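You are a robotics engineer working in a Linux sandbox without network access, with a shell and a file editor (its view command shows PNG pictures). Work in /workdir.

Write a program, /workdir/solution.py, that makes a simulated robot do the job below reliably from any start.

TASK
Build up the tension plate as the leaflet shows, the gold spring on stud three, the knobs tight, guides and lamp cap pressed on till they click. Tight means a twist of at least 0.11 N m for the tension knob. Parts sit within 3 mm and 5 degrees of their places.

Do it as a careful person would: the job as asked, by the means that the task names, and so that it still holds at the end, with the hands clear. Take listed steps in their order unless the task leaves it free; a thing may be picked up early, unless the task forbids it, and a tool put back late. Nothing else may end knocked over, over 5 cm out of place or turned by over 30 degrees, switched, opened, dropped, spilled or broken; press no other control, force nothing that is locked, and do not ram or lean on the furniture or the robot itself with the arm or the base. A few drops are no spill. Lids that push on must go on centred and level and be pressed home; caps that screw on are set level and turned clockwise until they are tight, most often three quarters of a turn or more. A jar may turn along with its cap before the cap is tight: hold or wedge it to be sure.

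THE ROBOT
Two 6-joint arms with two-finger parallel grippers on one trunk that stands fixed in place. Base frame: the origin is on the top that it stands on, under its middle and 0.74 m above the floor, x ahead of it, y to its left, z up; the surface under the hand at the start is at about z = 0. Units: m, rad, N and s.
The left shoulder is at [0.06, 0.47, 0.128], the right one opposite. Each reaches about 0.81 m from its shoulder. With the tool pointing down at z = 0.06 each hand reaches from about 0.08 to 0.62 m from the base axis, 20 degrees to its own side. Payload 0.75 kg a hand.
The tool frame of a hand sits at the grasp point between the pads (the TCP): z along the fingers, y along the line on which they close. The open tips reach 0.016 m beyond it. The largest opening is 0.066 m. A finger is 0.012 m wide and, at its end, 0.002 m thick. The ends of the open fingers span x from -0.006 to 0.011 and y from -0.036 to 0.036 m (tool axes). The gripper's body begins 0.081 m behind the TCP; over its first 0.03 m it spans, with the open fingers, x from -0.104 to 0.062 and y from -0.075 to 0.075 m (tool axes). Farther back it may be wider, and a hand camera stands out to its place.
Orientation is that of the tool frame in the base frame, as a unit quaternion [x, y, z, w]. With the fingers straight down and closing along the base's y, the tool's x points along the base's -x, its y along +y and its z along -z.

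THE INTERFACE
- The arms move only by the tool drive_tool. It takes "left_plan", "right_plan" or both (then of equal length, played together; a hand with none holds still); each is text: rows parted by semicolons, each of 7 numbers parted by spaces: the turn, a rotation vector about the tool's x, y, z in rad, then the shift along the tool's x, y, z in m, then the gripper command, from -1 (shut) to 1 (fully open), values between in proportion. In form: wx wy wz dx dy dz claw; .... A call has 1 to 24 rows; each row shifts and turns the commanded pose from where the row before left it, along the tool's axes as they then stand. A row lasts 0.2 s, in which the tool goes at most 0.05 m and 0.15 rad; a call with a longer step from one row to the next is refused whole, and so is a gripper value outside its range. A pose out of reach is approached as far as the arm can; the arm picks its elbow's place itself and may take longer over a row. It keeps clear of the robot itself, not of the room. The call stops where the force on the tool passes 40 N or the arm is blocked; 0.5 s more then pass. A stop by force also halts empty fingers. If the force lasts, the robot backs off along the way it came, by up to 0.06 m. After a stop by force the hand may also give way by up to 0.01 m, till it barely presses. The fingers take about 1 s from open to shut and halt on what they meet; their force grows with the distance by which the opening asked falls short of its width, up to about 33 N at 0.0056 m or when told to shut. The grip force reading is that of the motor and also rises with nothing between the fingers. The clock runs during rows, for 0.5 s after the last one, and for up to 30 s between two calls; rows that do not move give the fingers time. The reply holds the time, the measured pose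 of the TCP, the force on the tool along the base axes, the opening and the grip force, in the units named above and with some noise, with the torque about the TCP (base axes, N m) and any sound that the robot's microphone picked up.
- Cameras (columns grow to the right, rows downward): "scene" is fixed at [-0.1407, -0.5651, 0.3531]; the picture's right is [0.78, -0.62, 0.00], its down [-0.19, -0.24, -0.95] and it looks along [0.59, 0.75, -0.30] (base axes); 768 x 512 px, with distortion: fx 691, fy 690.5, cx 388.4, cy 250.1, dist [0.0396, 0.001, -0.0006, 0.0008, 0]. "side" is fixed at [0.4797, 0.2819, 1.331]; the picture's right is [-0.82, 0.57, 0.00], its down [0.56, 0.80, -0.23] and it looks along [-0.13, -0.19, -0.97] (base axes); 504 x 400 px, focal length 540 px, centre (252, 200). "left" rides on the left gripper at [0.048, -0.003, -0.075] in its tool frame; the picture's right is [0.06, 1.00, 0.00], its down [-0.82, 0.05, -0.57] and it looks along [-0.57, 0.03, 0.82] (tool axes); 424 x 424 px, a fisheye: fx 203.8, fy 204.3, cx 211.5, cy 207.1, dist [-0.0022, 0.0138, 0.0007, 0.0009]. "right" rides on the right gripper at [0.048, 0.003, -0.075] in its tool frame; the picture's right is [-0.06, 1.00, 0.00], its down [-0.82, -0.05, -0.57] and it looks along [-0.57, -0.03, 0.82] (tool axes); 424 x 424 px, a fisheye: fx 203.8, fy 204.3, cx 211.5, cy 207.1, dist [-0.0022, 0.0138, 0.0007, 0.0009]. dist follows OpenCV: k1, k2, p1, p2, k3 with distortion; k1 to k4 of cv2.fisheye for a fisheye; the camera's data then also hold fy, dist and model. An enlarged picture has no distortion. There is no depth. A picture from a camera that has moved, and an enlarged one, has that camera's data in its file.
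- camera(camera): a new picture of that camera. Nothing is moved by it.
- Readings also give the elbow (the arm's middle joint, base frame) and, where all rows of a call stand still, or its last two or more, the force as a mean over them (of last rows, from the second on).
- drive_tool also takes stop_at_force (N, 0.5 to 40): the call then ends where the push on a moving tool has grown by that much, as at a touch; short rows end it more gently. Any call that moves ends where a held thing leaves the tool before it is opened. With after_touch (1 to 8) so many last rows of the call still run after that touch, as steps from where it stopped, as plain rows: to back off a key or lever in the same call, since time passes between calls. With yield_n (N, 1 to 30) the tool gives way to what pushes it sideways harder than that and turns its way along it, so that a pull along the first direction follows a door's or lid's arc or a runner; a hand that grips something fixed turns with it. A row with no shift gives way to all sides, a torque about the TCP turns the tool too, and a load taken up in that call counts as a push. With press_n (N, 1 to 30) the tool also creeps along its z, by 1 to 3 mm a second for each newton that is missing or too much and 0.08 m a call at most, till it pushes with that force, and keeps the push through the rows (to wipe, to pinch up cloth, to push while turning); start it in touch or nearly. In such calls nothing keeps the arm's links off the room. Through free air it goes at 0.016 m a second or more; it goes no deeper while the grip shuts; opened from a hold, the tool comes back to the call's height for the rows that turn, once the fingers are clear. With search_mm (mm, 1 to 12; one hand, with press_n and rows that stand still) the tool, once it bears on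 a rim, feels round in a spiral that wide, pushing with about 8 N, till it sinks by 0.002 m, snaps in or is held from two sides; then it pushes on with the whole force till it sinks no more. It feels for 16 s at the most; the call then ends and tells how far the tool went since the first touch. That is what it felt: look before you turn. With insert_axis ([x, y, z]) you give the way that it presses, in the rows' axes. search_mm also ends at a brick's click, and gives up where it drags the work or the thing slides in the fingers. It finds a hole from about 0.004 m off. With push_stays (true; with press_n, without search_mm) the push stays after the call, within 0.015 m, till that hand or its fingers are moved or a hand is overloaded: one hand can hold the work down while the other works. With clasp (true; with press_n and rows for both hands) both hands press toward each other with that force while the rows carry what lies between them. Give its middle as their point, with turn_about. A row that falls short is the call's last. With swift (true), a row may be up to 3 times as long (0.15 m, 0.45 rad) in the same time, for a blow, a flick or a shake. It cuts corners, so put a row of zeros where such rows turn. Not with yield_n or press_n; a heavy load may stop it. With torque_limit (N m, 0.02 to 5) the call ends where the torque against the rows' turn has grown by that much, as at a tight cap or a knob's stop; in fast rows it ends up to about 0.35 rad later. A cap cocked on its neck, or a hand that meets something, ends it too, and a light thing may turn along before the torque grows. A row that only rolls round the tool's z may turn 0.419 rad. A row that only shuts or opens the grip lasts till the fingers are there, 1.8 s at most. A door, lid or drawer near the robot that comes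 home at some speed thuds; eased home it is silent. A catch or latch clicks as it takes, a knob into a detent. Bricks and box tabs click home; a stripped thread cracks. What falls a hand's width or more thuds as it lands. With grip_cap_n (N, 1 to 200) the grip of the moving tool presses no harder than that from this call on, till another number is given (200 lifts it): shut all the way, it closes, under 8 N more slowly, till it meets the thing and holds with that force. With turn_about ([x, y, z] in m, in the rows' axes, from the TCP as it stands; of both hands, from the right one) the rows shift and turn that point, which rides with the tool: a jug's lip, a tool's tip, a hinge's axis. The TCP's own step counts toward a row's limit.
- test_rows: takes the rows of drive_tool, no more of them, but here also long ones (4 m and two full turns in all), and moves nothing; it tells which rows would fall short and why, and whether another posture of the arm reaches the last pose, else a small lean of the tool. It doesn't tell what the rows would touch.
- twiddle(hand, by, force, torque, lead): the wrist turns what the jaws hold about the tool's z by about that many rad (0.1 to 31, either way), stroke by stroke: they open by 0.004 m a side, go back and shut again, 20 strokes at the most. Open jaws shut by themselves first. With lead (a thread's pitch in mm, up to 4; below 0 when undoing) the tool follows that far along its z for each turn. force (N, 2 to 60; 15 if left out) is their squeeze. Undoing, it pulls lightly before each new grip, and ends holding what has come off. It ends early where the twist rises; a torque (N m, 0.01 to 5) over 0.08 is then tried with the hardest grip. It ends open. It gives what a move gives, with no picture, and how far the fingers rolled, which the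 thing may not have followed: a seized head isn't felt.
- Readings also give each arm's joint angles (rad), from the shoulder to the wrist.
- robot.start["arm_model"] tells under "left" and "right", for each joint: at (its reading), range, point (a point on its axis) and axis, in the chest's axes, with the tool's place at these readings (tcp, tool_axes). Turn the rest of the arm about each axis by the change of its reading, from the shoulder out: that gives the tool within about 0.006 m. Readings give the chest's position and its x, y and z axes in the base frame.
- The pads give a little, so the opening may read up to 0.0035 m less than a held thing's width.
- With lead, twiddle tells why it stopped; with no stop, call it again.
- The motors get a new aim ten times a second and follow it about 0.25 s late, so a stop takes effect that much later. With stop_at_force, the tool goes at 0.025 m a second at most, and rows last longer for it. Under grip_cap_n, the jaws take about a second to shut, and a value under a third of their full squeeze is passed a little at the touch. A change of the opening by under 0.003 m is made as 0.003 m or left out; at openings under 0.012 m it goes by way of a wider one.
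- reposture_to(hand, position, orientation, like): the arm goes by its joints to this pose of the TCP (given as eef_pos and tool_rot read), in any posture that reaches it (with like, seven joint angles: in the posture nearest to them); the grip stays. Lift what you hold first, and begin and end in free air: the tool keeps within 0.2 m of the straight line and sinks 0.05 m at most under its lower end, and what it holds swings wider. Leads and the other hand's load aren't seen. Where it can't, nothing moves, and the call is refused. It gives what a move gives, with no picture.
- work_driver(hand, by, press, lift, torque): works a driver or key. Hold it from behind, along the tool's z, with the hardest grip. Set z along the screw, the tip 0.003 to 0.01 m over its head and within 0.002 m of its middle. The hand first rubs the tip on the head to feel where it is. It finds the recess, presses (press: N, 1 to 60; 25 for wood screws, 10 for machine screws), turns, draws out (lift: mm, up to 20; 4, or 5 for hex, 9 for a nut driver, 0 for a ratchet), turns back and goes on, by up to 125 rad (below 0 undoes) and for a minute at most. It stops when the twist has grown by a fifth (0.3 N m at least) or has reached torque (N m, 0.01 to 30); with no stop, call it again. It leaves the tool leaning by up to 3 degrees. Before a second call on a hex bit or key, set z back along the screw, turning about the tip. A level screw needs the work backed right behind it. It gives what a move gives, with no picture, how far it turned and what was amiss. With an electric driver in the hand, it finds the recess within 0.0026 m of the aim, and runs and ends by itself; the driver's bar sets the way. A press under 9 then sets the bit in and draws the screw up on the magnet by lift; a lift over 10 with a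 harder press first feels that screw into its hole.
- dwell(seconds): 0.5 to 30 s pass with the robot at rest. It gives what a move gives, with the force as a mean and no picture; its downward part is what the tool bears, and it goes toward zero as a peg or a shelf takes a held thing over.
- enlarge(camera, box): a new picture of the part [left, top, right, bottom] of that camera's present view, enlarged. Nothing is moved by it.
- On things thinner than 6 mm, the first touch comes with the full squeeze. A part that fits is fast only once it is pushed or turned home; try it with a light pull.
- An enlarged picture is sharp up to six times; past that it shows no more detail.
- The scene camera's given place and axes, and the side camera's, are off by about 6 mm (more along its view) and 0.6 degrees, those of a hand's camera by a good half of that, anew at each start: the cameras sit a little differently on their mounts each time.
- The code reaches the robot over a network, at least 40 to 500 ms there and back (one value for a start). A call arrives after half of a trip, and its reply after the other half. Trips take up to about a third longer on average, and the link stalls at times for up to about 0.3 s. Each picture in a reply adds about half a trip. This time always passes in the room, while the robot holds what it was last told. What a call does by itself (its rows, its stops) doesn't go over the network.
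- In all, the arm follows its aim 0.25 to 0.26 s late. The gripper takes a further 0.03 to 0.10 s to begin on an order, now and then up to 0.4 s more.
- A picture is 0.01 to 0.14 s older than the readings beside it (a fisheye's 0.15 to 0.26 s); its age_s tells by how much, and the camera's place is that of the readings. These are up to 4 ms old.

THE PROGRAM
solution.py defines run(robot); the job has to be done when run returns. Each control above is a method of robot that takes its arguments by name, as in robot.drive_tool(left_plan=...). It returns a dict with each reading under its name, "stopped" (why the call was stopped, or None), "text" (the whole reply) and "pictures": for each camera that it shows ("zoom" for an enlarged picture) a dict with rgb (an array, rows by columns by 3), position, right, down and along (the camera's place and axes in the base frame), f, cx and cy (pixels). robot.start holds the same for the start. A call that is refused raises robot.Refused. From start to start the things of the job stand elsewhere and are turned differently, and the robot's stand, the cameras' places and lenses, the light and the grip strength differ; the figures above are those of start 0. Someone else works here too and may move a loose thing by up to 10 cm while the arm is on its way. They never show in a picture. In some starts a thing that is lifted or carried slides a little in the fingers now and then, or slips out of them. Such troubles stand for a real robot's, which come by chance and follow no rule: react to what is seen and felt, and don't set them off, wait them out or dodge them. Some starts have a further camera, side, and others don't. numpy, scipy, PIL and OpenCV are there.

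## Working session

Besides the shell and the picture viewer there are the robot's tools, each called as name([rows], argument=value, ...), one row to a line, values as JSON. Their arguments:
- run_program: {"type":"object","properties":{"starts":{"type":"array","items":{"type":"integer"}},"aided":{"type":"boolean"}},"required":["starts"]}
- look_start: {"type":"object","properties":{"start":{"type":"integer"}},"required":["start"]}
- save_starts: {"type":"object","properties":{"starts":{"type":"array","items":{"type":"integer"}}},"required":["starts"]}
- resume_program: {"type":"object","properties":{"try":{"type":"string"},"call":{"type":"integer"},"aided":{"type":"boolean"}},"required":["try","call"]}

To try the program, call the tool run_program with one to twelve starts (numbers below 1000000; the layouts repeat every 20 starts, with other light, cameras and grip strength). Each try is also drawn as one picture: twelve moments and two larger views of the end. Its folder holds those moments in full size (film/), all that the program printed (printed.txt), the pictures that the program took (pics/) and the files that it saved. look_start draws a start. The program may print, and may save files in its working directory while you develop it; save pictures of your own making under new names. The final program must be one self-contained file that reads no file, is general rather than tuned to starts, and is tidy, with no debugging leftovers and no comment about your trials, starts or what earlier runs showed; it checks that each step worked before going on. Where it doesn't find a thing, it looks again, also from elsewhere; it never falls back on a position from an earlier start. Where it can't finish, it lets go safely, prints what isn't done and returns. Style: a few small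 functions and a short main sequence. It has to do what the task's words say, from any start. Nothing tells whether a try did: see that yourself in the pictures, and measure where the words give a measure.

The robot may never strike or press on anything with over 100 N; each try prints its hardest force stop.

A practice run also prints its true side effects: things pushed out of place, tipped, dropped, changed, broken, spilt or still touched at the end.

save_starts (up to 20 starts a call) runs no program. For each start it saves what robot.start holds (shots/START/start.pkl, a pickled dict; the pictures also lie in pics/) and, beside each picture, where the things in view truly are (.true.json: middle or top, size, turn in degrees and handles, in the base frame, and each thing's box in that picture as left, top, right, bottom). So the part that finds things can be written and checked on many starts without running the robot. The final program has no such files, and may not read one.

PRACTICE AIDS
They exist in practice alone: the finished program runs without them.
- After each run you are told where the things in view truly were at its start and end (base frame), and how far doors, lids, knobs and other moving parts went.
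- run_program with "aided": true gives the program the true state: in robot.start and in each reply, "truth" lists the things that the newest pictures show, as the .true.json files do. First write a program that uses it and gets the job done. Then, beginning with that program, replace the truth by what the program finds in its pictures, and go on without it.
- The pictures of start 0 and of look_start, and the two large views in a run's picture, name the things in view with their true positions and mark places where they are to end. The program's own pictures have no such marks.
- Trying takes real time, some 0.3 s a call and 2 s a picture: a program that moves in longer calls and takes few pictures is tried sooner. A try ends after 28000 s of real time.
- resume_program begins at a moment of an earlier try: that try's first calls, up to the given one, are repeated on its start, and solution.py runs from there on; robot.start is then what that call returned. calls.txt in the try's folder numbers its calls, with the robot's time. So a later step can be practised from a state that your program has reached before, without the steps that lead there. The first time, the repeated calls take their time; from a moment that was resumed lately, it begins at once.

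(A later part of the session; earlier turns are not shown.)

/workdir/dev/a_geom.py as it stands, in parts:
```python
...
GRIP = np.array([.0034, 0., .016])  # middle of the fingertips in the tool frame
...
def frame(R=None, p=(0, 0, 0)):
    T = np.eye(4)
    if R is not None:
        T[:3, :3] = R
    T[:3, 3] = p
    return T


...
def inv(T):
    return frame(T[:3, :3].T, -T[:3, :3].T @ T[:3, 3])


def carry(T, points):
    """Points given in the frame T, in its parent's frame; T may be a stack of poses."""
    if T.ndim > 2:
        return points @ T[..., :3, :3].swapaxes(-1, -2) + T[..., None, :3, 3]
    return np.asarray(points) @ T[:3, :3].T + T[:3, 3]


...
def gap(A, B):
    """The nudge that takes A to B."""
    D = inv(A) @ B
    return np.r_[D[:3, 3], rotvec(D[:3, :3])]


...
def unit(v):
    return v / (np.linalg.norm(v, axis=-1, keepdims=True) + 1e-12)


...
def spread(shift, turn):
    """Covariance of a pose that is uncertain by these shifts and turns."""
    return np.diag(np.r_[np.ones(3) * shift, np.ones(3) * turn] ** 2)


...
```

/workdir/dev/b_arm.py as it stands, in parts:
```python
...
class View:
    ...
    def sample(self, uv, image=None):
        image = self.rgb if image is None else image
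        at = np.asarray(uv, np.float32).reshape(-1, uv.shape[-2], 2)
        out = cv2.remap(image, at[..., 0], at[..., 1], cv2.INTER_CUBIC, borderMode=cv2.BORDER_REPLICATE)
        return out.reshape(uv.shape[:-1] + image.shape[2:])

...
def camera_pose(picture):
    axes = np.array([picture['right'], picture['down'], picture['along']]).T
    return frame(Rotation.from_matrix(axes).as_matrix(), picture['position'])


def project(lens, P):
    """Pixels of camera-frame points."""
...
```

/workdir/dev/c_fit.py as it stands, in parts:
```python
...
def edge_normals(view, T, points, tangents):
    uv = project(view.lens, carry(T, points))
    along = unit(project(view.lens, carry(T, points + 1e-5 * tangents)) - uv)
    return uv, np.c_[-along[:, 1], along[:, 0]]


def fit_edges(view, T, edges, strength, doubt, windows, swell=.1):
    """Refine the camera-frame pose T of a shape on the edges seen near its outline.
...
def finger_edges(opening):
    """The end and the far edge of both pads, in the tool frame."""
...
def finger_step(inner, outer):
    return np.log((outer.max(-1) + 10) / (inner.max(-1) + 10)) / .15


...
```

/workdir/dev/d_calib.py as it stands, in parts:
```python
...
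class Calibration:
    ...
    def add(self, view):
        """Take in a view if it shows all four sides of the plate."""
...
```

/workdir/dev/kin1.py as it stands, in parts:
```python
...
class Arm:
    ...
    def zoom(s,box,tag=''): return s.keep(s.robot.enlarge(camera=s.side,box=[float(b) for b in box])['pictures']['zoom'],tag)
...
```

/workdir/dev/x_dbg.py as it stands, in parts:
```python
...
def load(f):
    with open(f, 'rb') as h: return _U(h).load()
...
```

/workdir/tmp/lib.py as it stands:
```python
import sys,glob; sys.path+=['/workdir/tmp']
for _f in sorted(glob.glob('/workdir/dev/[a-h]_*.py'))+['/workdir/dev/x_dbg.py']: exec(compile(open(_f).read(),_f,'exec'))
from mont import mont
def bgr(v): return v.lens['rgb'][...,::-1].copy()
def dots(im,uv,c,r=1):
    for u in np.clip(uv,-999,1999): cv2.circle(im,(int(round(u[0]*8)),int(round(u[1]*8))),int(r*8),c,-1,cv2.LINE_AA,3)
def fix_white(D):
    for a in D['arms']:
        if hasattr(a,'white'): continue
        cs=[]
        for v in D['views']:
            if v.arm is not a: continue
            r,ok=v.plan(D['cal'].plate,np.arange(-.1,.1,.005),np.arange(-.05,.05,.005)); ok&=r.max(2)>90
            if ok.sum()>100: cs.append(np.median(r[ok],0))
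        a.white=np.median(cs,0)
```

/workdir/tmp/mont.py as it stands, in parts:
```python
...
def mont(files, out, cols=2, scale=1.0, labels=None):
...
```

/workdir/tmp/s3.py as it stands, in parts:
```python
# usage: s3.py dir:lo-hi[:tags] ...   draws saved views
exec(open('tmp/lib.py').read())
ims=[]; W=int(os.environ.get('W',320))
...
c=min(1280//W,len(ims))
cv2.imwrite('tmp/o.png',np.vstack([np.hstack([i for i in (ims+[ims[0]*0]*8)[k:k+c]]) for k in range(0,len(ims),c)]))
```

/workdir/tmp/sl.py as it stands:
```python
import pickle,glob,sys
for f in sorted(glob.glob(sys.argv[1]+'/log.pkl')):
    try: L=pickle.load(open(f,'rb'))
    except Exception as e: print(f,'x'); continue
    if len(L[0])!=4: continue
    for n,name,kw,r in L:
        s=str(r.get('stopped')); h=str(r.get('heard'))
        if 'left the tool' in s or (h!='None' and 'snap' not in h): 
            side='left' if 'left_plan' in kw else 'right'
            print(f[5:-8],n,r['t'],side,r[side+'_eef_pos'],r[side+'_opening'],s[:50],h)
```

View /workdir/start0/pics/000_scene.png

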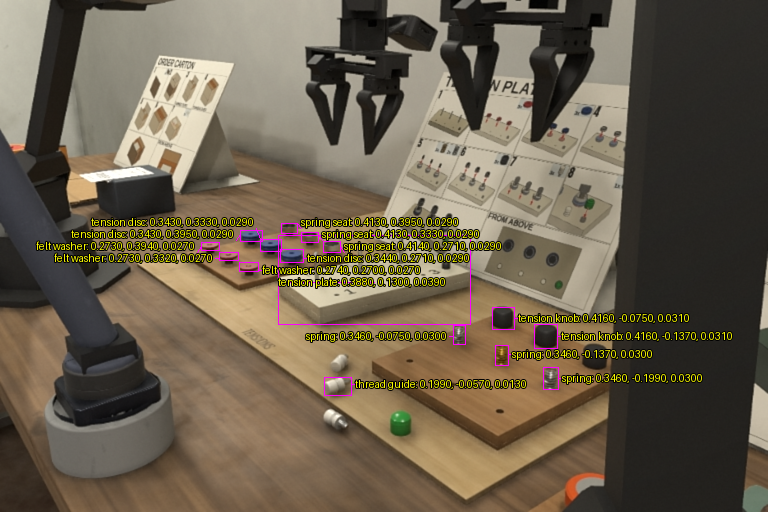

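```bash
cd /workdir && ls runs | tail -20; ls runs/030_start118 runs/030_start118/pics | head -60; cat runs/030_start118/calls.txt | head -40 | cut -c1-200
```

```text
029_start0
029_start11
029_start15
029_start16
029_start3
029_start7
029_start8
029_start9
030_start101
030_start102
030_start104
030_start105
030_start106
030_start107
030_start110
030_start112
030_start113
030_start114
030_start117
030_start118
runs/030_start118:
calls.txt
dbg.txt
film
film.png
log.pkl
pics
printed.txt
seen.pkl
solution.py
state62.pkl

runs/030_start118/pics:
000_left.json
000_left.png
000_right.json
000_right.png
000_scene.json
000_scene.png
000_side.json
000_side.png
006_right.json
006_right.png
009_right.json
009_right.png
011_right.json
011_right.png
014_right.json
014_right.png
015_zoom.json
015_zoom.png
017_right.json
017_right.png
018_zoom.json
018_zoom.png
021_right.json
021_right.png
022_zoom.json
022_zoom.png
024_right.json
024_right.png
025_zoom.json
025_zoom.png
029_right.json
029_right.png
032_right.json
032_right.png
034_right.json
034_right.png
037_right.json
037_right.png
038_zoom.json
038_zoom.png
040_right.json
040_right.png
041_zoom.json
041_zoom.png
044_right.json
044_right.png
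045_zoom.json
1 4.0 s drive_tool
2 9.2 s drive_tool
3 10.4 s drive_tool
4 12.6 s drive_tool
5 12.6 s camera
6 15.2 s drive_tool
7 15.3 s camera
8 18.7 s drive_tool
9 18.8 s camera
10 22.6 s drive_tool
11 22.7 s camera
12 22.8 s enlarge
13 25.3 s drive_tool
14 25.4 s camera
15 25.4 s enlarge
16 27.9 s drive_tool
17 28.0 s camera
18 28.1 s enlarge
19 32.2 s drive_tool
20 32.3 s camera
21 32.4 s enlarge
22 36.0 s drive_tool
23 38.8 s drive_tool
24 38.9 s camera
25 41.9 s drive_tool
26 42.0 s camera
27 45.6 s drive_tool
28 45.7 s camera
29 49.3 s drive_tool
30 49.4 s camera
31 49.5 s enlarge
32 52.1 s drive_tool
33 52.2 s camera
34 52.3 s enlarge
35 54.4 s drive_tool
36 54.5 s camera
37 54.6 s enlarge
38 58.2 s drive_tool
39 58.3 s camera
40 58.4 s enlarge
```

```bash
cd /workdir && cat runs/030_start118/pics/015_zoom.json; echo; cat runs/030_start118/pics/000_right.json; echo; python3 - <<'E'
import pickle
L=pickle.load(open('runs/030_start118/log.pkl','rb'))
for l in L[9:13]: print(l[0],l[1],{k:(v if len(str(v))<80 else '..') for k,v in l[2].items()}, {k:v for k,v in l[3].items() if k!='text'})
E
ls shots | head -30; cat tmp/mont.py
```

```text
{"position": [0.329, -0.075, 0.2707], "right": [0.0586, 0.9983, -0.0043], "down": [0.683, -0.0369, 0.7295], "along": [0.728, -0.0457, -0.6841], "f": 415.2, "cx": 209.8, "cy": 275.3, "age_s": 0.225}
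{"position": [0.2933, -0.0845, 0.2976], "right": [0.0516, 0.9985, -0.0186], "down": [0.8255, -0.0322, 0.5634], "along": [0.5619, -0.0444, -0.826], "f": 203.8, "cx": 211.5, "cy": 207.1, "fy": 204.3, "dist": [-0.0022, 0.0138, 0.0007, 0.0009], "model": "fisheye", "age_s": 0.235}
10 drive_tool {'right_plan': '..'} {'stopped': None, 't': 22.6, 'left_eef_pos': [0.2975, 0.451, 0.2603], 'left_tool_rot': [-0.001, 1.0, -0.005, 0.002], 'left_ft_force': [0.5, 1.1, 0.6], 'left_mean force': [0.8, -0.32, 0.11], 'left_moment': [0.02, 0.0, 0.02], 'left_opening': 0.0659, 'left_grasp_force': 0.1, 'left_joint angles': [0.072, -0.394, 0.0, 1.859, 0.01, 1.676, 0.073], 'left_elbow': [-0.0002, 0.4739, 0.428], 'right_eef_pos': [0.3909, -0.0792, 0.2063], 'right_tool_rot': [-0.001, 0.995, -0.009, 0.102], 'right_ft_force': [-2.4, -1.9, -0.6], 'right_mean force': [-1.67, -2.26, -1.2], 'right_moment': [-0.04, -0.03, 0.01], 'right_opening': 0.0659, 'right_grasp_force': 0.0, 'right_joint angles': [0.935, 0.48, 0.0, 0.974, -0.175, 1.58, 0.922], 'right_elbow': [0.1739, -0.3159, 0.367], "right joints allow a turn about the tool's z of": [2.094, -3.84], 'chest position': [-0.0, -0.0, 0.1282], 'chest axes': [[1.0, 0.0, 0.0], [0.0, 1.0, 0.0], [0.0, 0.0, 1.0]]}
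11 camera {'camera': 'right'} {'stopped': None, 'taken': ''}
12 enlarge {'camera': 'right', 'box': [124.97589993706009, 96.0683654688278, 299.4042789387498, 270.49674447051757]} {'stopped': None, '2.04 times; it has an f, cx and cy of its own': ''}
13 drive_tool {'right_plan': '..'} {'stopped': None, 't': 25.3, 'left_eef_pos': [0.2975, 0.451, 0.2602], 'left_tool_rot': [-0.001, 1.0, -0.005, 0.002], 'left_ft_force': [0.8, -0.7, 0.3], 'left_mean force': [0.49, -0.18, 0.32], 'left_moment': [-0.02, 0.0, 0.0], 'left_opening': 0.0659, 'left_grasp_force': 0.0, 'left_joint angles': [0.072, -0.394, 0.0, 1.859, 0.009, 1.676, 0.073], 'left_elbow': [-0.0002, 0.4739, 0.428], 'right_eef_pos': [0.3095, -0.1182, 0.2261], 'right_tool_rot': [-0.001, 0.999, -0.004, 0.05], 'right_ft_force': [1.4, 1.2, 1.1], 'right_mean force': [1.42, 2.21, 0.68], 'right_moment': [0.04, -0.01, 0.04], 'right_opening': 0.0659, 'right_grasp_force': 0.1, 'right_joint angles': [0.995, 0.213, 0.0, 1.304, -0.089, 1.576, 0.99], 'right_elbow': [0.1261, -0.3679, 0.409], "right joints allow a turn about the tool's z of": [1.92, -4.014], 'chest position': [-0.0, -0.0, 0.1282], 'chest axes': [[1.0, 0.0, 0.0], [0.0, 1.0, 0.0], [0.0, 0.0, 1.0]]}
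0
1
10
11
12
13
14
15
16
17
18
19
2
3
4
5
6
7
8
9
import sys, cv2, numpy as np
def mont(files, out, cols=2, scale=1.0, labels=None):
    ims=[]
    for i,f in enumerate(files):
        im=cv2.imread(f) if isinstance(f,str) else f
        if im is None: continue
        if scale!=1: im=cv2.resize(im,None,fx=scale,fy=scale,interpolation=cv2.INTER_AREA if scale<1 else cv2.INTER_CUBIC)
        im=im.copy()
        lab = labels[i] if labels else (f[-28:] if isinstance(f,str) else str(i))
        cv2.putText(im,str(lab),(4,14),cv2.FONT_HERSHEY_SIMPLEX,0.45,(0,255,255),1)
        ims.append(im)
    h=max(i.shape[0] for i in ims); w=max(i.shape[1] for i in ims)
    rows=(len(ims)+cols-1)//cols
    M=np.zeros((rows*h,cols*w,3),np.uint8)
    for k,im in enumerate(ims):
        M[k//cols*h:k//cols*h+im.shape[0],k%cols*w:k%cols*w+im.shape[1]]=im
    cv2.imwrite(out,M)
if __name__=='__main__':
    mont(sys.argv[4:],sys.argv[1],int(sys.argv[2]),float(sys.argv[3]))
```

```bash
cd /workdir && cat > tmp/m1.py <<'E'
exec(open('tmp/lib.py').read())
import json
def pic(f):
    d=json.load(open(f[:-4]+'.json')); d['rgb']=cv2.imread(f)[...,::-1].copy(); return d
class FV(View):
    def __init__(s,p): s.lens=p; s.rgb=cv2.GaussianBlur(p['rgb'].astype(np.float32),(0,0),.6)
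def cases(run):
    L=pickle.load(open(run+'/log.pkl','rb')); zs=sorted(glob.glob(run+'/pics/*zoom.png')); k=0; last=None
    for l in L:
        if l[1]=='drive_tool': last=l[3]
        if l[1]=='enlarge':
            if k>=len(zs): break
            side=l[2]['camera']; p=pic(zs[k]); k+=1
            tool=frame(Rotation.from_quat(last[side+'_tool_rot']).as_matrix(),last[side+'_eef_pos'])
            if last[side+'_opening']>.065 and abs(l[2]['box'][2]-l[2]['box'][0]-174)<6: yield side,FV(p),inv(camera_pose(p))@tool,last[side+'_opening'],zs[k-1]
            if l[0]>70: break
if __name__=='__main__':
  ims=[]
  for run in sys.argv[1:]:
    seen=set()
    for side,view,T,op,f in cases(run):
        points,tangents=finger_edges(op); T0=T
        normals = 4 * edge_normals(view, T, points, tangents)[1]
        shifts = np.mgrid[-10:11, -10:11, -14:15:2].reshape(3, -1).T * .001
        uv = project(view.lens, carry(T, points) + shifts[:, None])
        score = np.clip(finger_step(view.sample(uv - normals), view.sample(uv + normals)), 0, 5).mean(1)
        T = frame(p=shifts[score.argmax()]) @ T
        T, _, on = fit_edges(view, T, lambda _: (points, tangents), finger_step, spread(.005, 1e-5), (6, 4, 2, 2))
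        print(f,side,shifts[score.argmax()]*1e3,round(score.max(),2),on.reshape(4,-1).mean(1))
        if side in seen: continue
        seen.add(side)
        im=bgr(view); dots(im,project(view.lens,carry(T0,points)),(0,0,255)); dots(im,project(view.lens,carry(T,points)),(0,255,0)); ims.append(im)
  mont(ims,'tmp/o.png',3,1.0)
E
python3 tmp/m1.py runs/030_start118 runs/030_start105 runs/030_start102
```

```text
runs/030_start118/pics/015_zoom.png right [ 3.  3. -4.] 4.78 [0.5  1.   0.79 1.  ]
runs/030_start118/pics/018_zoom.png right [ 3.  0. -4.] 4.28 [1.   0.   0.86 0.93]
runs/030_start118/pics/022_zoom.png right [ 3.  0. -4.] 5.0 [0.   0.93 0.71 0.86]
runs/030_start118/pics/025_zoom.png right [ 3.  0. -4.] 5.0 [0.   0.79 0.79 1.  ]
runs/030_start118/pics/038_zoom.png right [ 3.  0. -4.] 4.21 [0.   1.   0.93 1.  ]
runs/030_start118/pics/041_zoom.png right [ 3.  1. -4.] 4.99 [0.   0.86 0.71 0.86]
runs/030_start118/pics/045_zoom.png right [ 3.  1. -4.] 5.0 [0.86 0.86 0.79 0.  ]
runs/030_start118/pics/048_zoom.png right [ 3.  0. -4.] 5.0 [0.79 0.   0.79 0.93]
runs/030_start118/pics/061_zoom.png right [ 2.  1. -4.] 5.0 [1.   0.   1.   0.86]
runs/030_start118/pics/064_zoom.png right [ 2.  1. -4.] 4.99 [0.86 0.79 0.93 0.  ]
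runs/030_start118/pics/068_zoom.png right [ 2.  0. -4.] 5.0 [0.93 0.64 1.   0.  ]
runs/030_start118/pics/071_zoom.png right [ 3.  0. -4.] 5.0 [0.71 0.   0.86 1.  ]
runs/030_start105/pics/015_zoom.png right [ 0.  0. -4.] 5.0 [1.   0.93 0.93 0.79]
runs/030_start105/pics/035_zoom.png left [ 0.  2. 10.] 5.0 [0.86 1.   0.79 0.  ]
runs/030_start105/pics/038_zoom.png left [-1.  0. 10.] 5.0 [0.93 0.   1.   1.  ]
runs/030_start105/pics/042_zoom.png left [-1.  1. 10.] 5.0 [0.07 1.   1.   0.86]
runs/030_start105/pics/045_zoom.png left [-1.  1. 10.] 5.0 [1.   0.93 1.   0.  ]
runs/030_start105/pics/058_zoom.png right [ 1.  1. -4.] 4.71 [1. 1. 1. 1.]
runs/030_start105/pics/077_zoom.png left [-1.  1.  8.] 4.88 [0.07 0.   0.71 1.  ]
runs/030_start105/pics/081_zoom.png left [-1.  2.  8.] 4.99 [1. 0. 1. 1.]
runs/030_start105/pics/084_zoom.png left [-1.  2.  8.] 4.54 [0.93 0.   1.   1.  ]
runs/030_start105/pics/088_zoom.png left [-1.  2. 10.] 4.99 [0.   1.   0.93 1.  ]
runs/030_start102/pics/013_zoom.png right [ 3. -2.  0.] 5.0 [1.   0.86 0.86 1.  ]
runs/030_start102/pics/033_zoom.png left [-1. -1.  0.] 4.9 [1.   0.79 0.93 0.93]
runs/030_start102/pics/037_zoom.png left [-1. -2.  2.] 5.0 [1.   1.   0.   0.93]
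runs/030_start102/pics/040_zoom.png left [-1. -2.  0.] 4.82 [1.   0.93 0.86 0.  ]
runs/030_start102/pics/044_zoom.png left [-1. -2.  0.] 5.0 [0.64 0.5  1.   0.93]
runs/030_start102/pics/056_zoom.png right [ 3. -3.  2.] 4.89 [1. 0. 1. 1.]
runs/030_start102/pics/060_zoom.png right [ 3. -5.  2.] 5.0 [1.   0.93 1.   1.  ]
runs/030_start102/pics/077_zoom.png left [-1.  0.  0.] 4.95 [0.   0.79 0.79 0.79]
```

View /workdir/tmp/o.png

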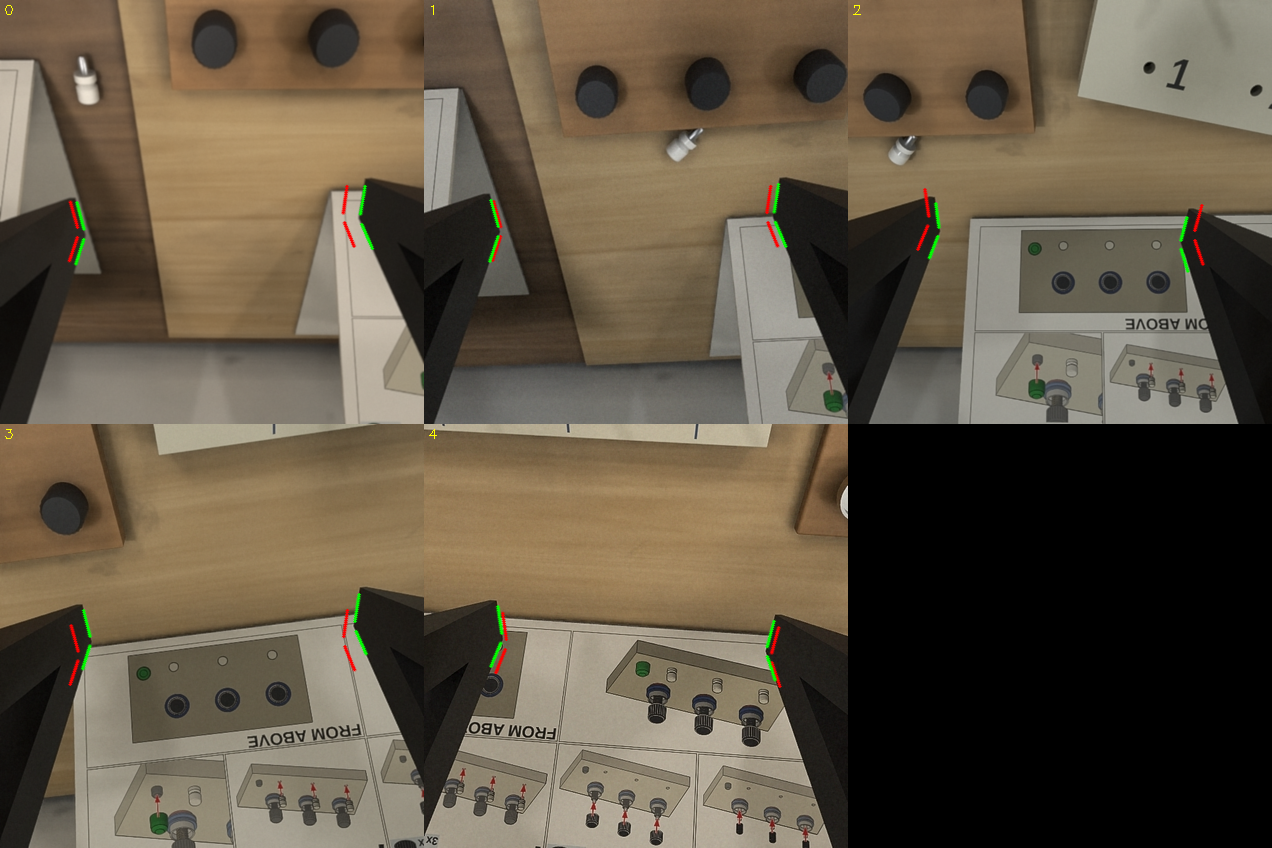

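```bash
cd /workdir && cp -r dev tmp/dev_bak4 && cat > tmp/m2.py <<'E'
exec(open('tmp/m1.py').read().split("if __name__")[0])
for run in sys.argv[1:]:
    for side,view,T,op,f in cases(run):
        points,tangents=finger_edges(op); T0=T
        normals = 4 * edge_normals(view, T, points, tangents)[1]
        shifts = np.mgrid[-10:11, -10:11, -20:21:2].reshape(3, -1).T * .001
        uv = project(view.lens, carry(T, points) + shifts[:, None])
        score = np.clip(finger_step(view.sample(uv - normals), view.sample(uv + normals)), 0, 5).mean(1)
        T = frame(p=shifts[score.argmax()]) @ T
        doubt = spread(.005, 1e-5); sight=unit(inv(T)[:3,3]-GRIP)
        doubt[3:,3:] += np.outer(sight,sight)*.012**2
        T, D, on = fit_edges(view, T, lambda _: (points, tangents), finger_step, doubt, (8, 6, 4, 2, 2))
        print(f[5:],side,shifts[score.argmax()]*1e3,round(score.max(),2),on.reshape(4,-1).mean(1), (carry(T,GRIP)-carry(T0,GRIP))*1e3, round(gap(T0,T)[3:]@sight*57,2), np.sqrt(np.diag(D))[:3]*1e3)
E
python3 tmp/m2.py runs/030_start*
```

```text
030_start101/pics/016_zoom.png right [1. 2. 4.] 4.99 [1.   1.   0.93 1.  ] [0.73 1.76 3.32] -0.2 [0.08 0.02 0.12]
030_start101/pics/036_zoom.png left [4. 1. 0.] 4.98 [1. 1. 1. 1.] [3.86 1.54 0.24] 0.18 [0.08 0.02 0.11]
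030_start101/pics/048_zoom.png left [ 9. -3. 18.] 2.54 [0.   0.   1.   0.43] [10.15 -0.16 17.84] -0.03 [2.31 1.8  4.09]
030_start101/pics/052_zoom.png left [ -1.   2. -10.] 2.71 [0. 0. 1. 1.] [  0.07   1.56 -10.42] 0.1 [2.31 1.8  4.09]
030_start101/pics/060_zoom.png left [ 9.  6. 16.] 4.89 [0. 0. 0. 0.] [ 9.  6. 16.] 0.0 [5. 5. 5.]
030_start101/pics/074_zoom.png left [4. 0. 0.] 5.0 [0.86 1.   0.93 0.79] [4.15 1.21 0.14] 0.08 [0.08 0.03 0.11]
030_start101/pics/078_zoom.png left [-6. -3. -4.] 3.23 [0.21 0.   0.   0.  ] [-7.21 -2.76 -4.46] 0.0 [5.   1.98 4.6 ]
030_start101/pics/091_zoom.png right [1. 1. 6.] 3.83 [0.79 1.   0.   0.  ] [0.22 1.39 5.81] 0.07 [2.36 1.56 4.16]
030_start102/pics/013_zoom.png right [ 3. -2.  0.] 5.0 [1.   0.79 1.   1.  ] [ 2.85 -3.79  0.4 ] 0.11 [0.08 0.02 0.12]
030_start102/pics/033_zoom.png left [-1. -1.  0.] 4.9 [1. 1. 1. 1.] [-1.17 -1.48  0.02] 0.38 [0.08 0.02 0.11]
030_start102/pics/037_zoom.png left [-1. -2.  2.] 5.0 [0.93 1.   1.   1.  ] [-1.17 -1.42  0.33] 0.46 [0.08 0.02 0.11]
030_start102/pics/040_zoom.png left [-1. -2.  0.] 4.82 [1. 1. 1. 1.] [-1.02 -1.33  0.06] 0.52 [0.08 0.02 0.11]
030_start102/pics/044_zoom.png left [-1. -2.  0.] 5.0 [1. 1. 1. 1.] [-1.01 -1.52  0.13] 0.47 [0.08 0.02 0.11]
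030_start102/pics/056_zoom.png right [ 3. -3.  2.] 4.89 [1.   0.57 0.86 0.93] [ 2.75 -3.16  0.98] 0.94 [0.1  0.03 0.13]
030_start102/pics/060_zoom.png right [ 3. -5.  2.] 5.0 [1.   1.   0.93 1.  ] [ 2.77 -3.64  0.5 ] 0.08 [0.08 0.02 0.12]
030_start102/pics/077_zoom.png left [-1.  0.  0.] 4.95 [0.93 1.   0.93 1.  ] [-1.12 -1.44 -0.02] 0.51 [0.08 0.02 0.12]
030_start104/pics/015_zoom.png right [4. 0. 4.] 5.0 [1.   1.   0.93 1.  ] [ 3.69 -0.42  3.9 ] 0.34 [0.08 0.02 0.12]
030_start104/pics/035_zoom.png left [2. 0. 0.] 4.95 [1.   1.   1.   0.86] [ 2.28 -0.51 -1.46] -0.12 [0.08 0.02 0.11]
030_start104/pics/068_zoom.png left [-10.   1. -20.] 1.39 [0. 0. 0. 0.] [-10.   1. -20.] 0.0 [5. 5. 5.]
030_start105/pics/015_zoom.png right [ 0.  0. -4.] 5.0 [1.   1.   0.93 1.  ] [ 0.58  0.36 -3.61] -0.14 [0.07 0.02 0.11]
030_start105/pics/035_zoom.png left [ 0.  2. 10.] 5.0 [1.   1.   0.86 1.  ] [-0.5   1.1   9.53] 0.72 [0.09 0.03 0.14]
030_start105/pics/038_zoom.png left [-1.  0. 10.] 5.0 [1. 1. 1. 1.] [-0.95  1.22  9.19] 0.72 [0.09 0.03 0.13]
030_start105/pics/042_zoom.png left [-1.  1. 10.] 5.0 [0.57 1.   1.   0.93] [-0.88  1.44  9.41] 0.54 [0.09 0.03 0.14]
030_start105/pics/045_zoom.png left [-1.  1. 10.] 5.0 [1. 1. 1. 1.] [-0.76  1.35  9.36] 0.7 [0.09 0.03 0.13]
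030_start105/pics/058_zoom.png right [ 1.  1. -4.] 4.71 [0.93 0.93 1.   1.  ] [ 0.46  0.66 -3.41] -0.11 [0.08 0.02 0.11]
030_start105/pics/077_zoom.png left [-1.  1.  8.] 4.88 [1.   1.   0.64 1.  ] [-1.2   1.41  9.3 ] 0.77 [0.09 0.03 0.14]
030_start105/pics/081_zoom.png left [-1.  2.  8.] 4.99 [1. 1. 1. 1.] [-0.85  1.59  9.33] 0.81 [0.09 0.03 0.13]
030_start105/pics/084_zoom.png left [-1.  2.  8.] 4.54 [1. 1. 1. 1.] [-1.2   1.44  9.43] 0.83 [0.09 0.03 0.13]
030_start105/pics/088_zoom.png left [-1.  2. 10.] 4.99 [1. 1. 1. 1.] [-1.08  1.44  9.14] 0.63 [0.09 0.03 0.13]
030_start106/pics/016_zoom.png right [ 0. -2.  8.] 5.0 [1.   0.86 0.93 1.  ] [ 0.31 -0.53  7.75] -0.06 [0.09 0.03 0.13]
030_start106/pics/036_zoom.png left [-2.  0. -4.] 4.95 [1.   1.   1.   0.86] [-1.68  1.07 -4.35] -0.11 [0.08 0.02 0.1 ]
030_start106/pics/064_zoom.png left [-1.  2. -2.] 4.82 [1.   0.21 1.   0.  ] [-0.97  1.35 -4.7 ] -0.07 [0.6  0.17 0.13]
030_start106/pics/070_zoom.png left [ 5.  1. 20.] 2.56 [0. 0. 1. 1.] [ 5.72 -0.57 19.64] -0.0 [2.38 1.64 4.13]
030_start107/pics/014_zoom.png right [ 4.  0. -6.] 5.0 [1. 1. 1. 1.] [ 3.81  0.72 -7.14] 0.02 [0.07 0.02 0.1 ]
030_start107/pics/035_zoom.png left [ 1. -2. -4.] 4.99 [0.93 0.93 1.   1.  ] [ 1.5  -2.31 -4.62] -0.35 [0.07 0.02 0.11]
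030_start107/pics/038_zoom.png left [ 2. -3. -4.] 5.0 [1. 1. 1. 1.] [ 1.83 -2.36 -4.82] -0.36 [0.07 0.02 0.1 ]
030_start107/pics/056_zoom.png left [ -1.  -1. -10.] 2.58 [0. 0. 1. 1.] [ -0.2   -0.92 -10.26] -0.07 [2.21 1.77 4.16]
030_start107/pics/097_zoom.png right [-4. -6. 18.] 2.56 [1.   0.93 0.   0.  ] [-4.44 -1.95 18.29] 0.06 [2.29 1.57 4.19]
030_start110/pics/014_zoom.png right [0. 1. 4.] 5.0 [1.   1.   0.93 1.  ] [0.19 1.75 3.88] -0.09 [0.08 0.02 0.12]
030_start110/pics/034_zoom.png left [1. 1. 8.] 5.0 [1. 1. 1. 1.] [0.87 2.01 8.4 ] 0.15 [0.09 0.03 0.13]
030_start110/pics/053_zoom.png left [-1.  2.  8.] 5.0 [1. 1. 1. 1.] [1.01 1.77 7.88] 0.13 [0.24 0.07 0.32]
030_start110/pics/056_zoom.png left [ 4.  1. 20.] 2.74 [0.   0.   1.   0.86] [ 5.29  0.57 19.57] 0.05 [2.41 1.61 4.12]
030_start110/pics/063_zoom.png left [1. 3. 8.] 4.99 [0.93 0.93 1.   1.  ] [1.65 1.97 8.6 ] 0.11 [0.1  0.03 0.14]
030_start110/pics/074_zoom.png left [1. 5. 8.] 3.66 [0.   0.   0.71 0.  ] [0.61 4.9  8.11] 0.05 [5.   1.83 4.66]
030_start110/pics/088_zoom.png right [0. 0. 6.] 5.0 [0.93 0.   1.   0.14] [-0.09  1.6   3.51] -0.04 [0.72 0.18 0.19]
030_start110/pics/095_zoom.png right [-5.  7. 20.] 2.59 [1. 1. 0. 0.] [-4.88  0.63 19.51] -0.1 [2.39 1.59 4.14]
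030_start112/pics/014_zoom.png right [2. 1. 0.] 4.97 [1.   1.   1.   0.86] [ 2.42  1.91 -0.03] 0.13 [0.08 0.02 0.11]
030_start112/pics/034_zoom.png left [2. 0. 4.] 4.93 [0.93 1.   1.   1.  ] [ 1.89 -1.51  4.23] -0.14 [0.08 0.03 0.12]
030_start112/pics/052_zoom.png left [ 8. 10. 20.] 2.54 [0.   0.   0.21 0.  ] [ 7.61  9.88 20.13] 0.02 [5.   2.05 4.57]
030_start112/pics/066_zoom.png left [ 2. -1.  4.] 4.82 [0.93 1.   1.   0.79] [ 2.07 -1.11  4.03] -0.2 [0.1  0.03 0.13]
030_start113/pics/015_zoom.png right [ 0. -3. -2.] 5.0 [1.   1.   0.93 1.  ] [ 0.12 -2.4  -2.19] -0.13 [0.07 0.02 0.11]
030_start113/pics/035_zoom.png left [0. 5. 2.] 4.99 [0.93 1.   1.   1.  ] [0.38 3.99 2.36] 0.12 [0.08 0.02 0.11]
030_start113/pics/053_zoom.png left [1. 2. 4.] 4.49 [0.86 0.   0.79 0.  ] [0.69 3.58 1.73] 0.03 [5.   0.19 0.16]
030_start114/pics/015_zoom.png right [ 0. -2.  4.] 4.99 [1. 1. 1. 1.] [ 0.29 -0.99  3.88] -0.02 [0.08 0.02 0.12]
030_start114/pics/035_zoom.png left [ 0. -2.  2.] 5.0 [1.   1.   0.93 1.  ] [-0.49 -1.26  1.99] 0.01 [0.08 0.02 0.12]
030_start114/pics/084_zoom.png right [ 0. -4.  8.] 3.75 [0. 0. 1. 1.] [ 1.61 -2.78  7.68] -0.07 [2.31 1.35 4.27]
030_start114/pics/089_zoom.png right [-5. -6. 18.] 2.68 [1.   0.64 0.   0.  ] [-4.57 -4.05 18.35] 0.04 [2.27 1.59 4.21]
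030_start117/pics/015_zoom.png right [ 2. -2.  4.] 4.99 [1. 1. 1. 1.] [ 2.47 -1.24  3.94] -0.04 [0.08 0.02 0.12]
030_start117/pics/035_zoom.png left [-1.  4. -6.] 5.0 [0.86 1.   1.   1.  ] [-0.88  4.57 -6.04] -0.16 [0.07 0.02 0.1 ]
030_start117/pics/052_zoom.png left [ 6.  6. 20.] 2.67 [0.  0.  1.  0.5] [ 6.36  3.98 19.78] 0.05 [2.49 1.67 4.05]
030_start117/pics/087_zoom.png right [ 2. -4.  4.] 3.43 [0.   0.   0.07 0.  ] [ 2.8  -3.88  3.75] -0.0 [5.   1.63 4.74]
030_start117/pics/092_zoom.png right [-4. -4. 18.] 2.67 [1. 1. 0. 0.] [-2.29 -4.53 18.42] 0.01 [2.28 1.49 4.24]
030_start118/pics/015_zoom.png right [ 3.  3. -4.] 4.78 [1. 1. 1. 1.] [ 2.69  0.87 -3.88] 0.47 [0.07 0.02 0.1 ]
030_start118/pics/018_zoom.png right [ 3.  0. -4.] 4.28 [1.   0.79 0.86 1.  ] [ 2.39  0.42 -3.75] 0.63 [0.08 0.02 0.11]
030_start118/pics/022_zoom.png right [ 3.  0. -4.] 5.0 [0.93 0.93 0.86 1.  ] [ 2.82  0.51 -4.2 ] 0.44 [0.07 0.02 0.11]
030_start118/pics/025_zoom.png right [ 3.  0. -4.] 5.0 [1.   1.   0.93 1.  ] [ 2.8   0.5  -4.13] 0.41 [0.07 0.02 0.11]
030_start118/pics/038_zoom.png right [ 3.  0. -4.] 4.21 [0.86 1.   0.93 1.  ] [ 2.85  0.96 -3.86] 0.63 [0.07 0.03 0.13]
030_start118/pics/041_zoom.png right [ 3.  1. -4.] 4.99 [1.   1.   0.93 1.  ] [ 2.52  0.84 -4.11] 0.49 [0.07 0.02 0.11]
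030_start118/pics/045_zoom.png right [ 3.  1. -4.] 5.0 [0.79 1.   0.86 1.  ] [ 2.87  0.43 -4.34] 0.45 [0.07 0.02 0.12]
030_start118/pics/048_zoom.png right [ 3.  0. -4.] 5.0 [1.   1.   0.93 1.  ] [ 2.91  0.27 -4.09] 0.45 [0.07 0.02 0.11]
030_start118/pics/061_zoom.png right [ 2.  1. -4.] 5.0 [1.   1.   1.   0.93] [ 2.21  1.03 -3.91] 0.56 [0.07 0.02 0.1 ]
030_start118/pics/064_zoom.png right [ 2.  1. -4.] 4.99 [0.93 1.   0.79 0.86] [ 2.46  0.87 -3.99] 0.54 [0.08 0.03 0.11]
030_start118/pics/068_zoom.png right [ 2.  0. -4.] 5.0 [1.   1.   0.93 1.  ] [ 2.33  0.78 -4.03] 0.5 [0.07 0.02 0.11]
030_start118/pics/071_zoom.png right [ 3.  0. -4.] 5.0 [1.   1.   1.   0.86] [ 2.75  0.73 -3.95] 0.47 [0.07 0.02 0.1 ]
```

```bash
cd /workdir && python3 tmp/sl.py 'runs/030*' | cut -c1-260; python3 tmp/sl.py 'runs/02[0-9]*' | cut -c1-260; for d in runs/030*; do echo == $d; grep -v '^done' $d/printed.txt | grep -v 'NOT DONE' | cut -c1-200 | head -14; done
```

```text
030_start101 562 1264.6 left [0.2984, 0.0326, 0.1255] 0.0 stopped in row 4 (left hand): the held thing left  None
030_start102 221 420.0 left [0.2723, 0.2367, 0.1269] 0.0 stopped in row 7 (left hand): the held thing left  thud
030_start102 1110 2123.6 right [0.3499, -0.0493, 0.0868] 0.0 stopped in row 9 (right hand): the held thing left None
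030_start104 802 1762.0 right [0.1353, 0.0099, 0.0571] 0.0 stopped in row 9 (right hand): the held thing left None
030_start104 1431 3212.6 right [0.2278, -0.2087, 0.2028] 0.0 stopped in row 13 (right hand): the held thing lef thud
030_start106 262 538.2 left [0.3407, 0.3805, 0.0874] 0.0 stopped in row 9 (left hand): the held thing left  None
030_start107 200 493.0 left [0.295, 0.3376, 0.1228] 0.0073 stopped in row 10 (left hand): the held thing left None
030_start107 622 1373.5 left [0.4139, 0.3504, 0.0871] 0.0 stopped in row 8 (left hand): the held thing left  None
030_start110 272 646.3 left [0.3208, 0.1988, 0.1233] 0.0 stopped in row 11 (left hand): the held thing left thud
030_start110 404 954.0 left [0.3993, 0.186, 0.215] 0.0524 None thud
030_start110 406 960.6 left [0.3534, 0.0329, 0.1768] 0.0595 None thud
030_start112 144 319.8 left [0.2736, 0.2906, 0.1255] 0.0 stopped in row 19 (left hand): the held thing left thud
030_start114 303 551.8 left [0.3513, 0.3952, 0.0878] 0.0 stopped in row 9 (left hand): the held thing left  None
027_start19 153 395.9 left [0.3113, 0.2041, 0.0827] 0.0 stopped in row 9 (left hand): the held thing left  None
== runs/030_start101
silver spring on stud 2: a part slipped out of the left hand
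silver spring on stud 2: the fingers missed the silver spring
silver spring on stud 2: the fingers missed the silver spring
silver spring on stud 2: the fingers missed the silver spring
silver spring on stud 2: the fingers missed the silver spring
silver spring on stud 2: the fingers missed the silver spring
silver spring on stud 2: the fingers missed the silver spring
silver spring on stud 2: the fingers missed the silver spring
== runs/030_start102
looking round: the fingertips could not be seen
felt washer on stud 3: a part slipped out of the left hand
tension knob on stud 1: the tension knob is no longer where it was
== runs/030_start104
tension knob on stud 2: a part slipped out of the right hand
thread guide in hole 2: the thread guide does not sit home
thread guide in hole 2: the thread guide does not sit home
thread guide in hole 3: a part slipped out of the right hand
== runs/030_start105
looking round: the fingertips could not be seen
looking round: the fingertips could not be seen
looking round: the fingertips could not be seen
== runs/030_start106
tension disc on stud 2: a part slipped out of the left hand
thread guide in hole 1: the fingers missed the thread guide
thread guide in hole 2: the thread guide is not held properly
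thread guide in hole 3: no thread guide was found
thread guide in hole 3: no thread guide was found
thread guide in hole 3: no thread guide was found
thread guide in hole 3: no thread guide was found
thread guide in hole 3: no thread guide was found
thread guide in hole 3: no thread guide was found
thread guide in hole 3: no thread guide was found
thread guide in hole 3: no thread guide was found
== runs/030_start107
felt washer on stud 3: a part slipped out of the left hand
felt washer on stud 3: no felt washer was found
spring seat on stud 2: a part slipped out of the left hand
spring seat on stud 3: no spring seat was found
spring seat on stud 3: no spring seat was found
spring seat on stud 3: no spring seat was found
spring seat on stud 3: no spring seat was found
spring seat on stud 3: no spring seat was found
spring seat on stud 3: no spring seat was found
spring seat on stud 3: no spring seat was found
spring seat on stud 3: no spring seat was found
== runs/030_start110
tension disc on stud 2: a part slipped out of the left hand
tension disc on stud 3: something stands in the way of the fingers beside the tension disc
tension disc on stud 3: something stands in the way of the fingers beside the tension disc
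tension disc on stud 3: the plate can not be found again
tension disc on stud 3: the plate can not be found again
tension disc on stud 3: the plate can not be found again
tension disc on stud 3: the plate can not be found again
tension disc on stud 3: the plate can not be found again
tension disc on stud 3: the plate can not be found again
== runs/030_start112
felt washer on stud 2: a part slipped out of the left hand
felt washer on stud 3: something stands in the way of the fingers beside the felt washer
felt washer on stud 3: something stands in the way of the fingers beside the felt washer
felt washer on stud 3: something stands in the way of the fingers beside the felt washer
felt washer on stud 3: something stands in the way of the fingers beside the felt washer
felt washer on stud 3: something stands in the way of the fingers beside the felt washer
felt washer on stud 3: something stands in the way of the fingers beside the felt washer
felt washer on stud 3: something stands in the way of the fingers beside the felt washer
felt washer on stud 3: something stands in the way of the fingers beside the felt washer
== runs/030_start113
thread guide in hole 3: the thread guide is not held properly
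thread guide in hole 3: the thread guide is not held properly
== runs/030_start114
tension disc on stud 3: a part slipped out of the left hand
thread guide in hole 2: the thread guide is not held properly
thread guide in hole 2: something stands in the way of the fingers beside the thread guide
thread guide in hole 3: no thread guide was found
thread guide in hole 3: no thread guide was found
thread guide in hole 3: no thread guide was found
thread guide in hole 3: no thread guide was found
thread guide in hole 3: no thread guide was found
thread guide in hole 3: no thread guide was found
thread guide in hole 3: no thread guide was found
thread guide in hole 3: no thread guide was found
== runs/030_start117
== runs/030_start118
looking round: the fingertips could not be seen
looking round: the fingertips could not be seen
looking round: the fingertips could not be seen
```

```bash
cd /workdir && cat shots/3/000_scene.true.json 2>/dev/null | head -c 3000; ls shots/3 shots/3/pics; cat runs/030_start104/dbg.txt | head -90 | cut -c1-220
```

```text
shots/3:
pics
start.pkl

shots/3/pics:
000_left.json
000_left.png
000_left.true.json
000_right.json
000_right.png
000_right.true.json
000_scene.json
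000_scene.png
000_scene.true.json
000_side.json
000_side.png
000_side.true.json
[92 269] plate [359.8  121.29  32.32] heading -6.1 tilt [-0.25  0.07] misfit [20. 19. 40. 58. 63. 18. 19. 31. 17. 30. 13.  8. 10. 20. 19. 11.]
[92 269] parts 20 [('thread guide', array([ 238.34, -276.88])), ('thread guide', array([204.09, -21.57])), ('lamp cap', array([280.09, -20.07])), ('thread guide', array([ 493.41, -194.91]))] {'silver spring': 2, 'thread 
[98 287] measured felt washer spot [285.96 260.51  20.  ] foot [284.3  261.17  26.17] axis [-0.  0.  1.] [0.81]
[98 287]  route 0.1 left 0 left 0 least 0.1
[100 291]   grasp left lean 0 stretch 0.324 moved [-0.11 -0.39 -0.07] 0.84
[105 298]    at [ 0.01  0.08 -0.44] False
[108 304]    load felt washer [ 3.52 -0.15 13.69] change [-0.36 -0.14 -0.08  0.78  0.66 -0.  ] 0.79 0.025
[108 304]   insert left cost 0.8 stretch 0.431 lean 1
[110 310]    plate [-0.92  0.88  0.02  0.91 -4.25  0.48] [0.18 0.89 1.   0.57] 0.82
[111 310]    load felt washer [ 3.55 -0.18 13.73] change [-0.03 -0.03 -0.05  0.21  0.09 -0.  ] 0.78 0.025
[117 319]    gate [-0.07  0.52  0.9 ] tilt [-0.61  0.1 ]
[125 331]    down [ -0.03  -0.54 -38.24] of 38.8 [1.4, -0.7, 0.9] None
[130 340]    plate [-0.19 -0.76 -0.51  0.05 -0.82 -0.78] [0.92 0.3  0.72 0.89] 0.82
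[133 344]    plate [ 0.77  0.41  0.04 -1.12  0.55 -1.62] [0.61 0.   0.77 1.  ] 0.68
[133 344]   inspect felt washer left [-0.86 -0.41  0.24 -0.22  0.14 -0.  ] 0.74
[133 344] DONE; next felt washer on stud 2 real 255 cpu 14
[138 356] measured felt washer spot [288.21 324.76  20.  ] foot [285.76 324.6   25.66] axis [-0.  0.  1.] [0.84]
[138 356]  route 0.1 left 0 left 0 least 0.1
[140 360]   grasp left lean 0 stretch 0.288 moved [-0.09  0.16 -0.07] 0.85
[146 369]    at [-0.27 -0.65 -0.34] False
[149 374]    load felt washer [ 4.79 -0.2  14.23] change [-0.32 -0.18 -0.18  0.56  0.58  0.  ] 0.78 0.025
[149 374]   insert left cost 1.0 stretch 0.472 lean 1
[152 381]    plate [-0.59 -0.12 -0.15 -1.41 -0.36  2.41] [0.27 0.89 0.99 0.92] 0.92
[153 381]    load felt washer [ 4.78 -0.17 14.19] change [0.   0.02 0.04 0.21 0.11 0.  ] 0.76 0.025
[159 391]    gate [-0.11 -0.2   0.72] tilt [-0.7  0.1]
[167 402]    down [  0.25  -0.03 -38.72] of 39.1 [0.9, -0.2, 6.2] None
[173 413]    plate [ 0.22 -0.46 -0.18 -1.63 -0.22 -0.1 ] [0.81 0.49 0.93 1.  ] 1.0
[175 417]   inspect felt washer left [-0.16  0.8   0.36 -0.37  0.39 -0.  ] 0.74
[175 417] DONE; next felt washer on stud 3 real 352 cpu 16
[180 430] measured felt washer spot [290.73 382.49  20.  ] foot [287.73 386.85  25.51] axis [-0.01 -0.    1.  ] [0.75]
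[180 430]  route 0.1 left 0 left 0 least 0.1
[182 433]   grasp left lean 0 stretch 0.264 moved [-0.36  0.15  0.01] 0.87
[187 441]    at [-0.24  0.41 -0.66] False
[190 446]    load felt washer [ 4.18 -0.16 14.12] change [-0.69 -0.13 -0.49  1.1   0.3   0.  ] 0.76 0.0238
[190 446]   insert left cost 0.5 stretch 0.521 lean 0
[193 454]    plate [-0.46  0.28 -0.35 -1.91 -0.52  0.68] [0.26 0.68 1.   0.81] 0.81
[194 454]    load felt washer [ 4.14 -0.19 14.24] change [ 0.04 -0.03 -0.12  0.05 -0.15 -0.  ] 0.77 0.0242
[200 464]    gate [-1.1   0.04  1.86] tilt [-0.58 -0.05]
[208 476]    down [  0.35  -0.13 -38.34] of 39.3 [-1.8, 1.5, 8.1] None
[214 488]    plate [-0.07 -0.73  0.29 -0.1  -0.19 -0.44] [0.86 0.97 0.76 0.  ] 0.57
[217 492]    plate [ 0.92  0.99  0.17 -1.42  1.8  -1.66] [0.74 1.   1.   0.78] 0.55
[217 492]   inspect felt washer left [-0.38 -0.16 -0.34 -0.48  0.04 -0.  ] 0.73
[217 492] DONE; next tension disc on stud 1 real 469 cpu 18
[222 504] measured tension disc spot [359.71 257.26  20.  ] foot [350.57 260.7   26.82] axis [-0.01  0.02  1.  ] [0.68 0.23]
[222 504]  route 0.1 left 0 left 0 least 0.1
[224 508]   grasp left lean 0 stretch 0.373 moved [-0.49  0.36 -0.23] 0.79
[230 517]    at [ 0.12 -0.78 -0.19] False
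[233 522]    load tension disc [ 4.35 -0.24 15.14] change [-0.95 -0.19 -0.64  0.57  0.17 -0.  ] 0.74 0.0296
[233 522]   insert left cost 0.3 stretch 0.425 lean 0
[237 538]    plate [ 0.16  0.27 -0.31 -1.36  0.93  0.49] [0.74 0.68 0.5  0.86] 1.0
[238 538]    load tension disc [ 4.44 -0.24 15.  ] change [-0.08 -0.    0.13 -0.11  0.34  0.  ] 0.74 0.0296
[244 547]    gate [-1.2  -0.16  0.98] tilt [-1.13  0.65]
[251 558]    down [  0.19  -0.23 -36.88] of 37.2 [0.1, -0.6, 0.5] None
[257 572]    plate [-0.8  -0.4   0.62 -0.36 -1.14  0.9 ] [0.92 0.27 0.77 0.89] 0.85
[260 575]    plate [ 0.92  0.54 -0.12 -1.22  0.08 -2.29] [0.59 0.   0.78 1.  ] 0.68
[260 575]   inspect tension disc left [-0.84  0.38 -0.36 -0.43 -0.01 -0.  ] 0.75
[260 575] DONE; next tension disc on stud 2 real 586 cpu 20
[265 589] measured tension disc spot [356.73 322.35  20.  ] foot [353.22 322.75  26.16] axis [ 0. -0.  1.] [0.73 0.21]
[265 589]  route 0.1 left 0 left 0 least 0.1
[267 594]   grasp left lean 0 stretch 0.346 moved [-0.2  -0.13 -0.22] 0.77
[272 601]    at [-0.37  0.44 -0.03] False
[275 606]    load tension disc [ 3.26 -0.12 14.86] change [-0.2  -0.09 -0.14  1.1   0.01 -0.  ] 0.69 0.0304
[275 606]   insert left cost 0.2 stretch 0.474 lean 0
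[277 612]    plate [-0.97 -0.07 -0.25 -2.   -0.07  2.73] [0.3  0.78 0.95 0.81] 0.86
[278 612]    load tension disc [ 3.38 -0.2  14.88] change [-0.12 -0.09 -0.02 -0.27  0.54  0.  ] 0.72 0.0304
[284 622]    gate [-0.99  0.68 -0.77] tilt [-0.1 -0.9]
[288 627]    down [ 0.14 -0.01 -9.85] of 37.2 [-0.4, -0.2, -1.1] STOP
[293 637]    plate [ 0.07 -0.78 -0.14 -1.66 -0.53 -0.58] [0.85 0.46 1.   1.  ] 1.0
[295 640]   inspect tension disc left [ 0.57  0.88  0.23 -0.39  0.02 -0.  ] 0.78
[295 640] DONE; next tension disc on stud 3 real 673 cpu 22
[300 653] measured tension disc spot [359.58 378.06  20.  ] foot [355.34 385.03  25.73] axis [-0.03  0.01  1.  ] [0.67 0.25]
[300 653]  route 0.1 left 0 left 0 least 0.1
[302 657]   grasp left lean 0 stretch 0.324 moved [-0.42  0.32 -0.15] 0.79
[308 666]    at [-1.23  0.5  -1.03] False
[311 671]    load tension disc [ 5.   -0.11 14.08] change [-0.62 -0.09 -0.32  0.88  0.31 -0.  ] 0.67 0.0308
[311 671]   insert left cost 0.2 stretch 0.521 lean 0
[314 679]    plate [-0.22  0.23 -0.09 -1.73 -0.76  0.89] [0.34 0.62 1.   0.7 ] 0.76
[315 679]    load tension disc [ 5.1  -0.22 13.95] change [-0.1  -0.11  0.12  0.12  0.28  0.  ] 0.73 0.0308
[321 688]    gate [-0.95  0.07 -0.7 ] tilt [-0.64 -0.27]
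[328 699]    down [ -0.02  -0.19 -37.14] of 37.2 [0.4, -0.1, 0.7] None
[333 708]    plate [-0.08 -0.72  0.1  -0.26 -0.2  -0.72] [0.89 0.95 0.76 0.  ] 0.62
[336 712]    plate [ 0.63  1.06  0.2  -1.13  1.59 -1.47] [0.77 1.   1.   0.78] 0.57
[336 712]   inspect tension disc left [-0.96 -0.29 -0.43 -0.36  0.12 -0.  ] 0.78
[336 712] DONE; next spring seat on stud 1 real 795 cpu 24
[341 725] measured spring seat spot [429.23 255.35  20.  ] foot [418.14 259.41  26.87] axis [-0.01  0.01  1.  ] [0.8  0.75]
[341 725]  route 0.1 left 0 left 0 least 0.1
[343 728]   grasp left lean 0 stretch 0.428 moved [-0.01  0.4  -0.39] 0.75
[349 738]    at [-1.99 -0.15 -0.78] False
[352 743]    load spring seat [ 5.93 -0.13 15.15] change [-0.32 -0.1  -0.25  1.09  1.17  0.  ] 0.66 0.0242
[352 743]   insert left cost 0.5 stretch 0.431 lean 1
```

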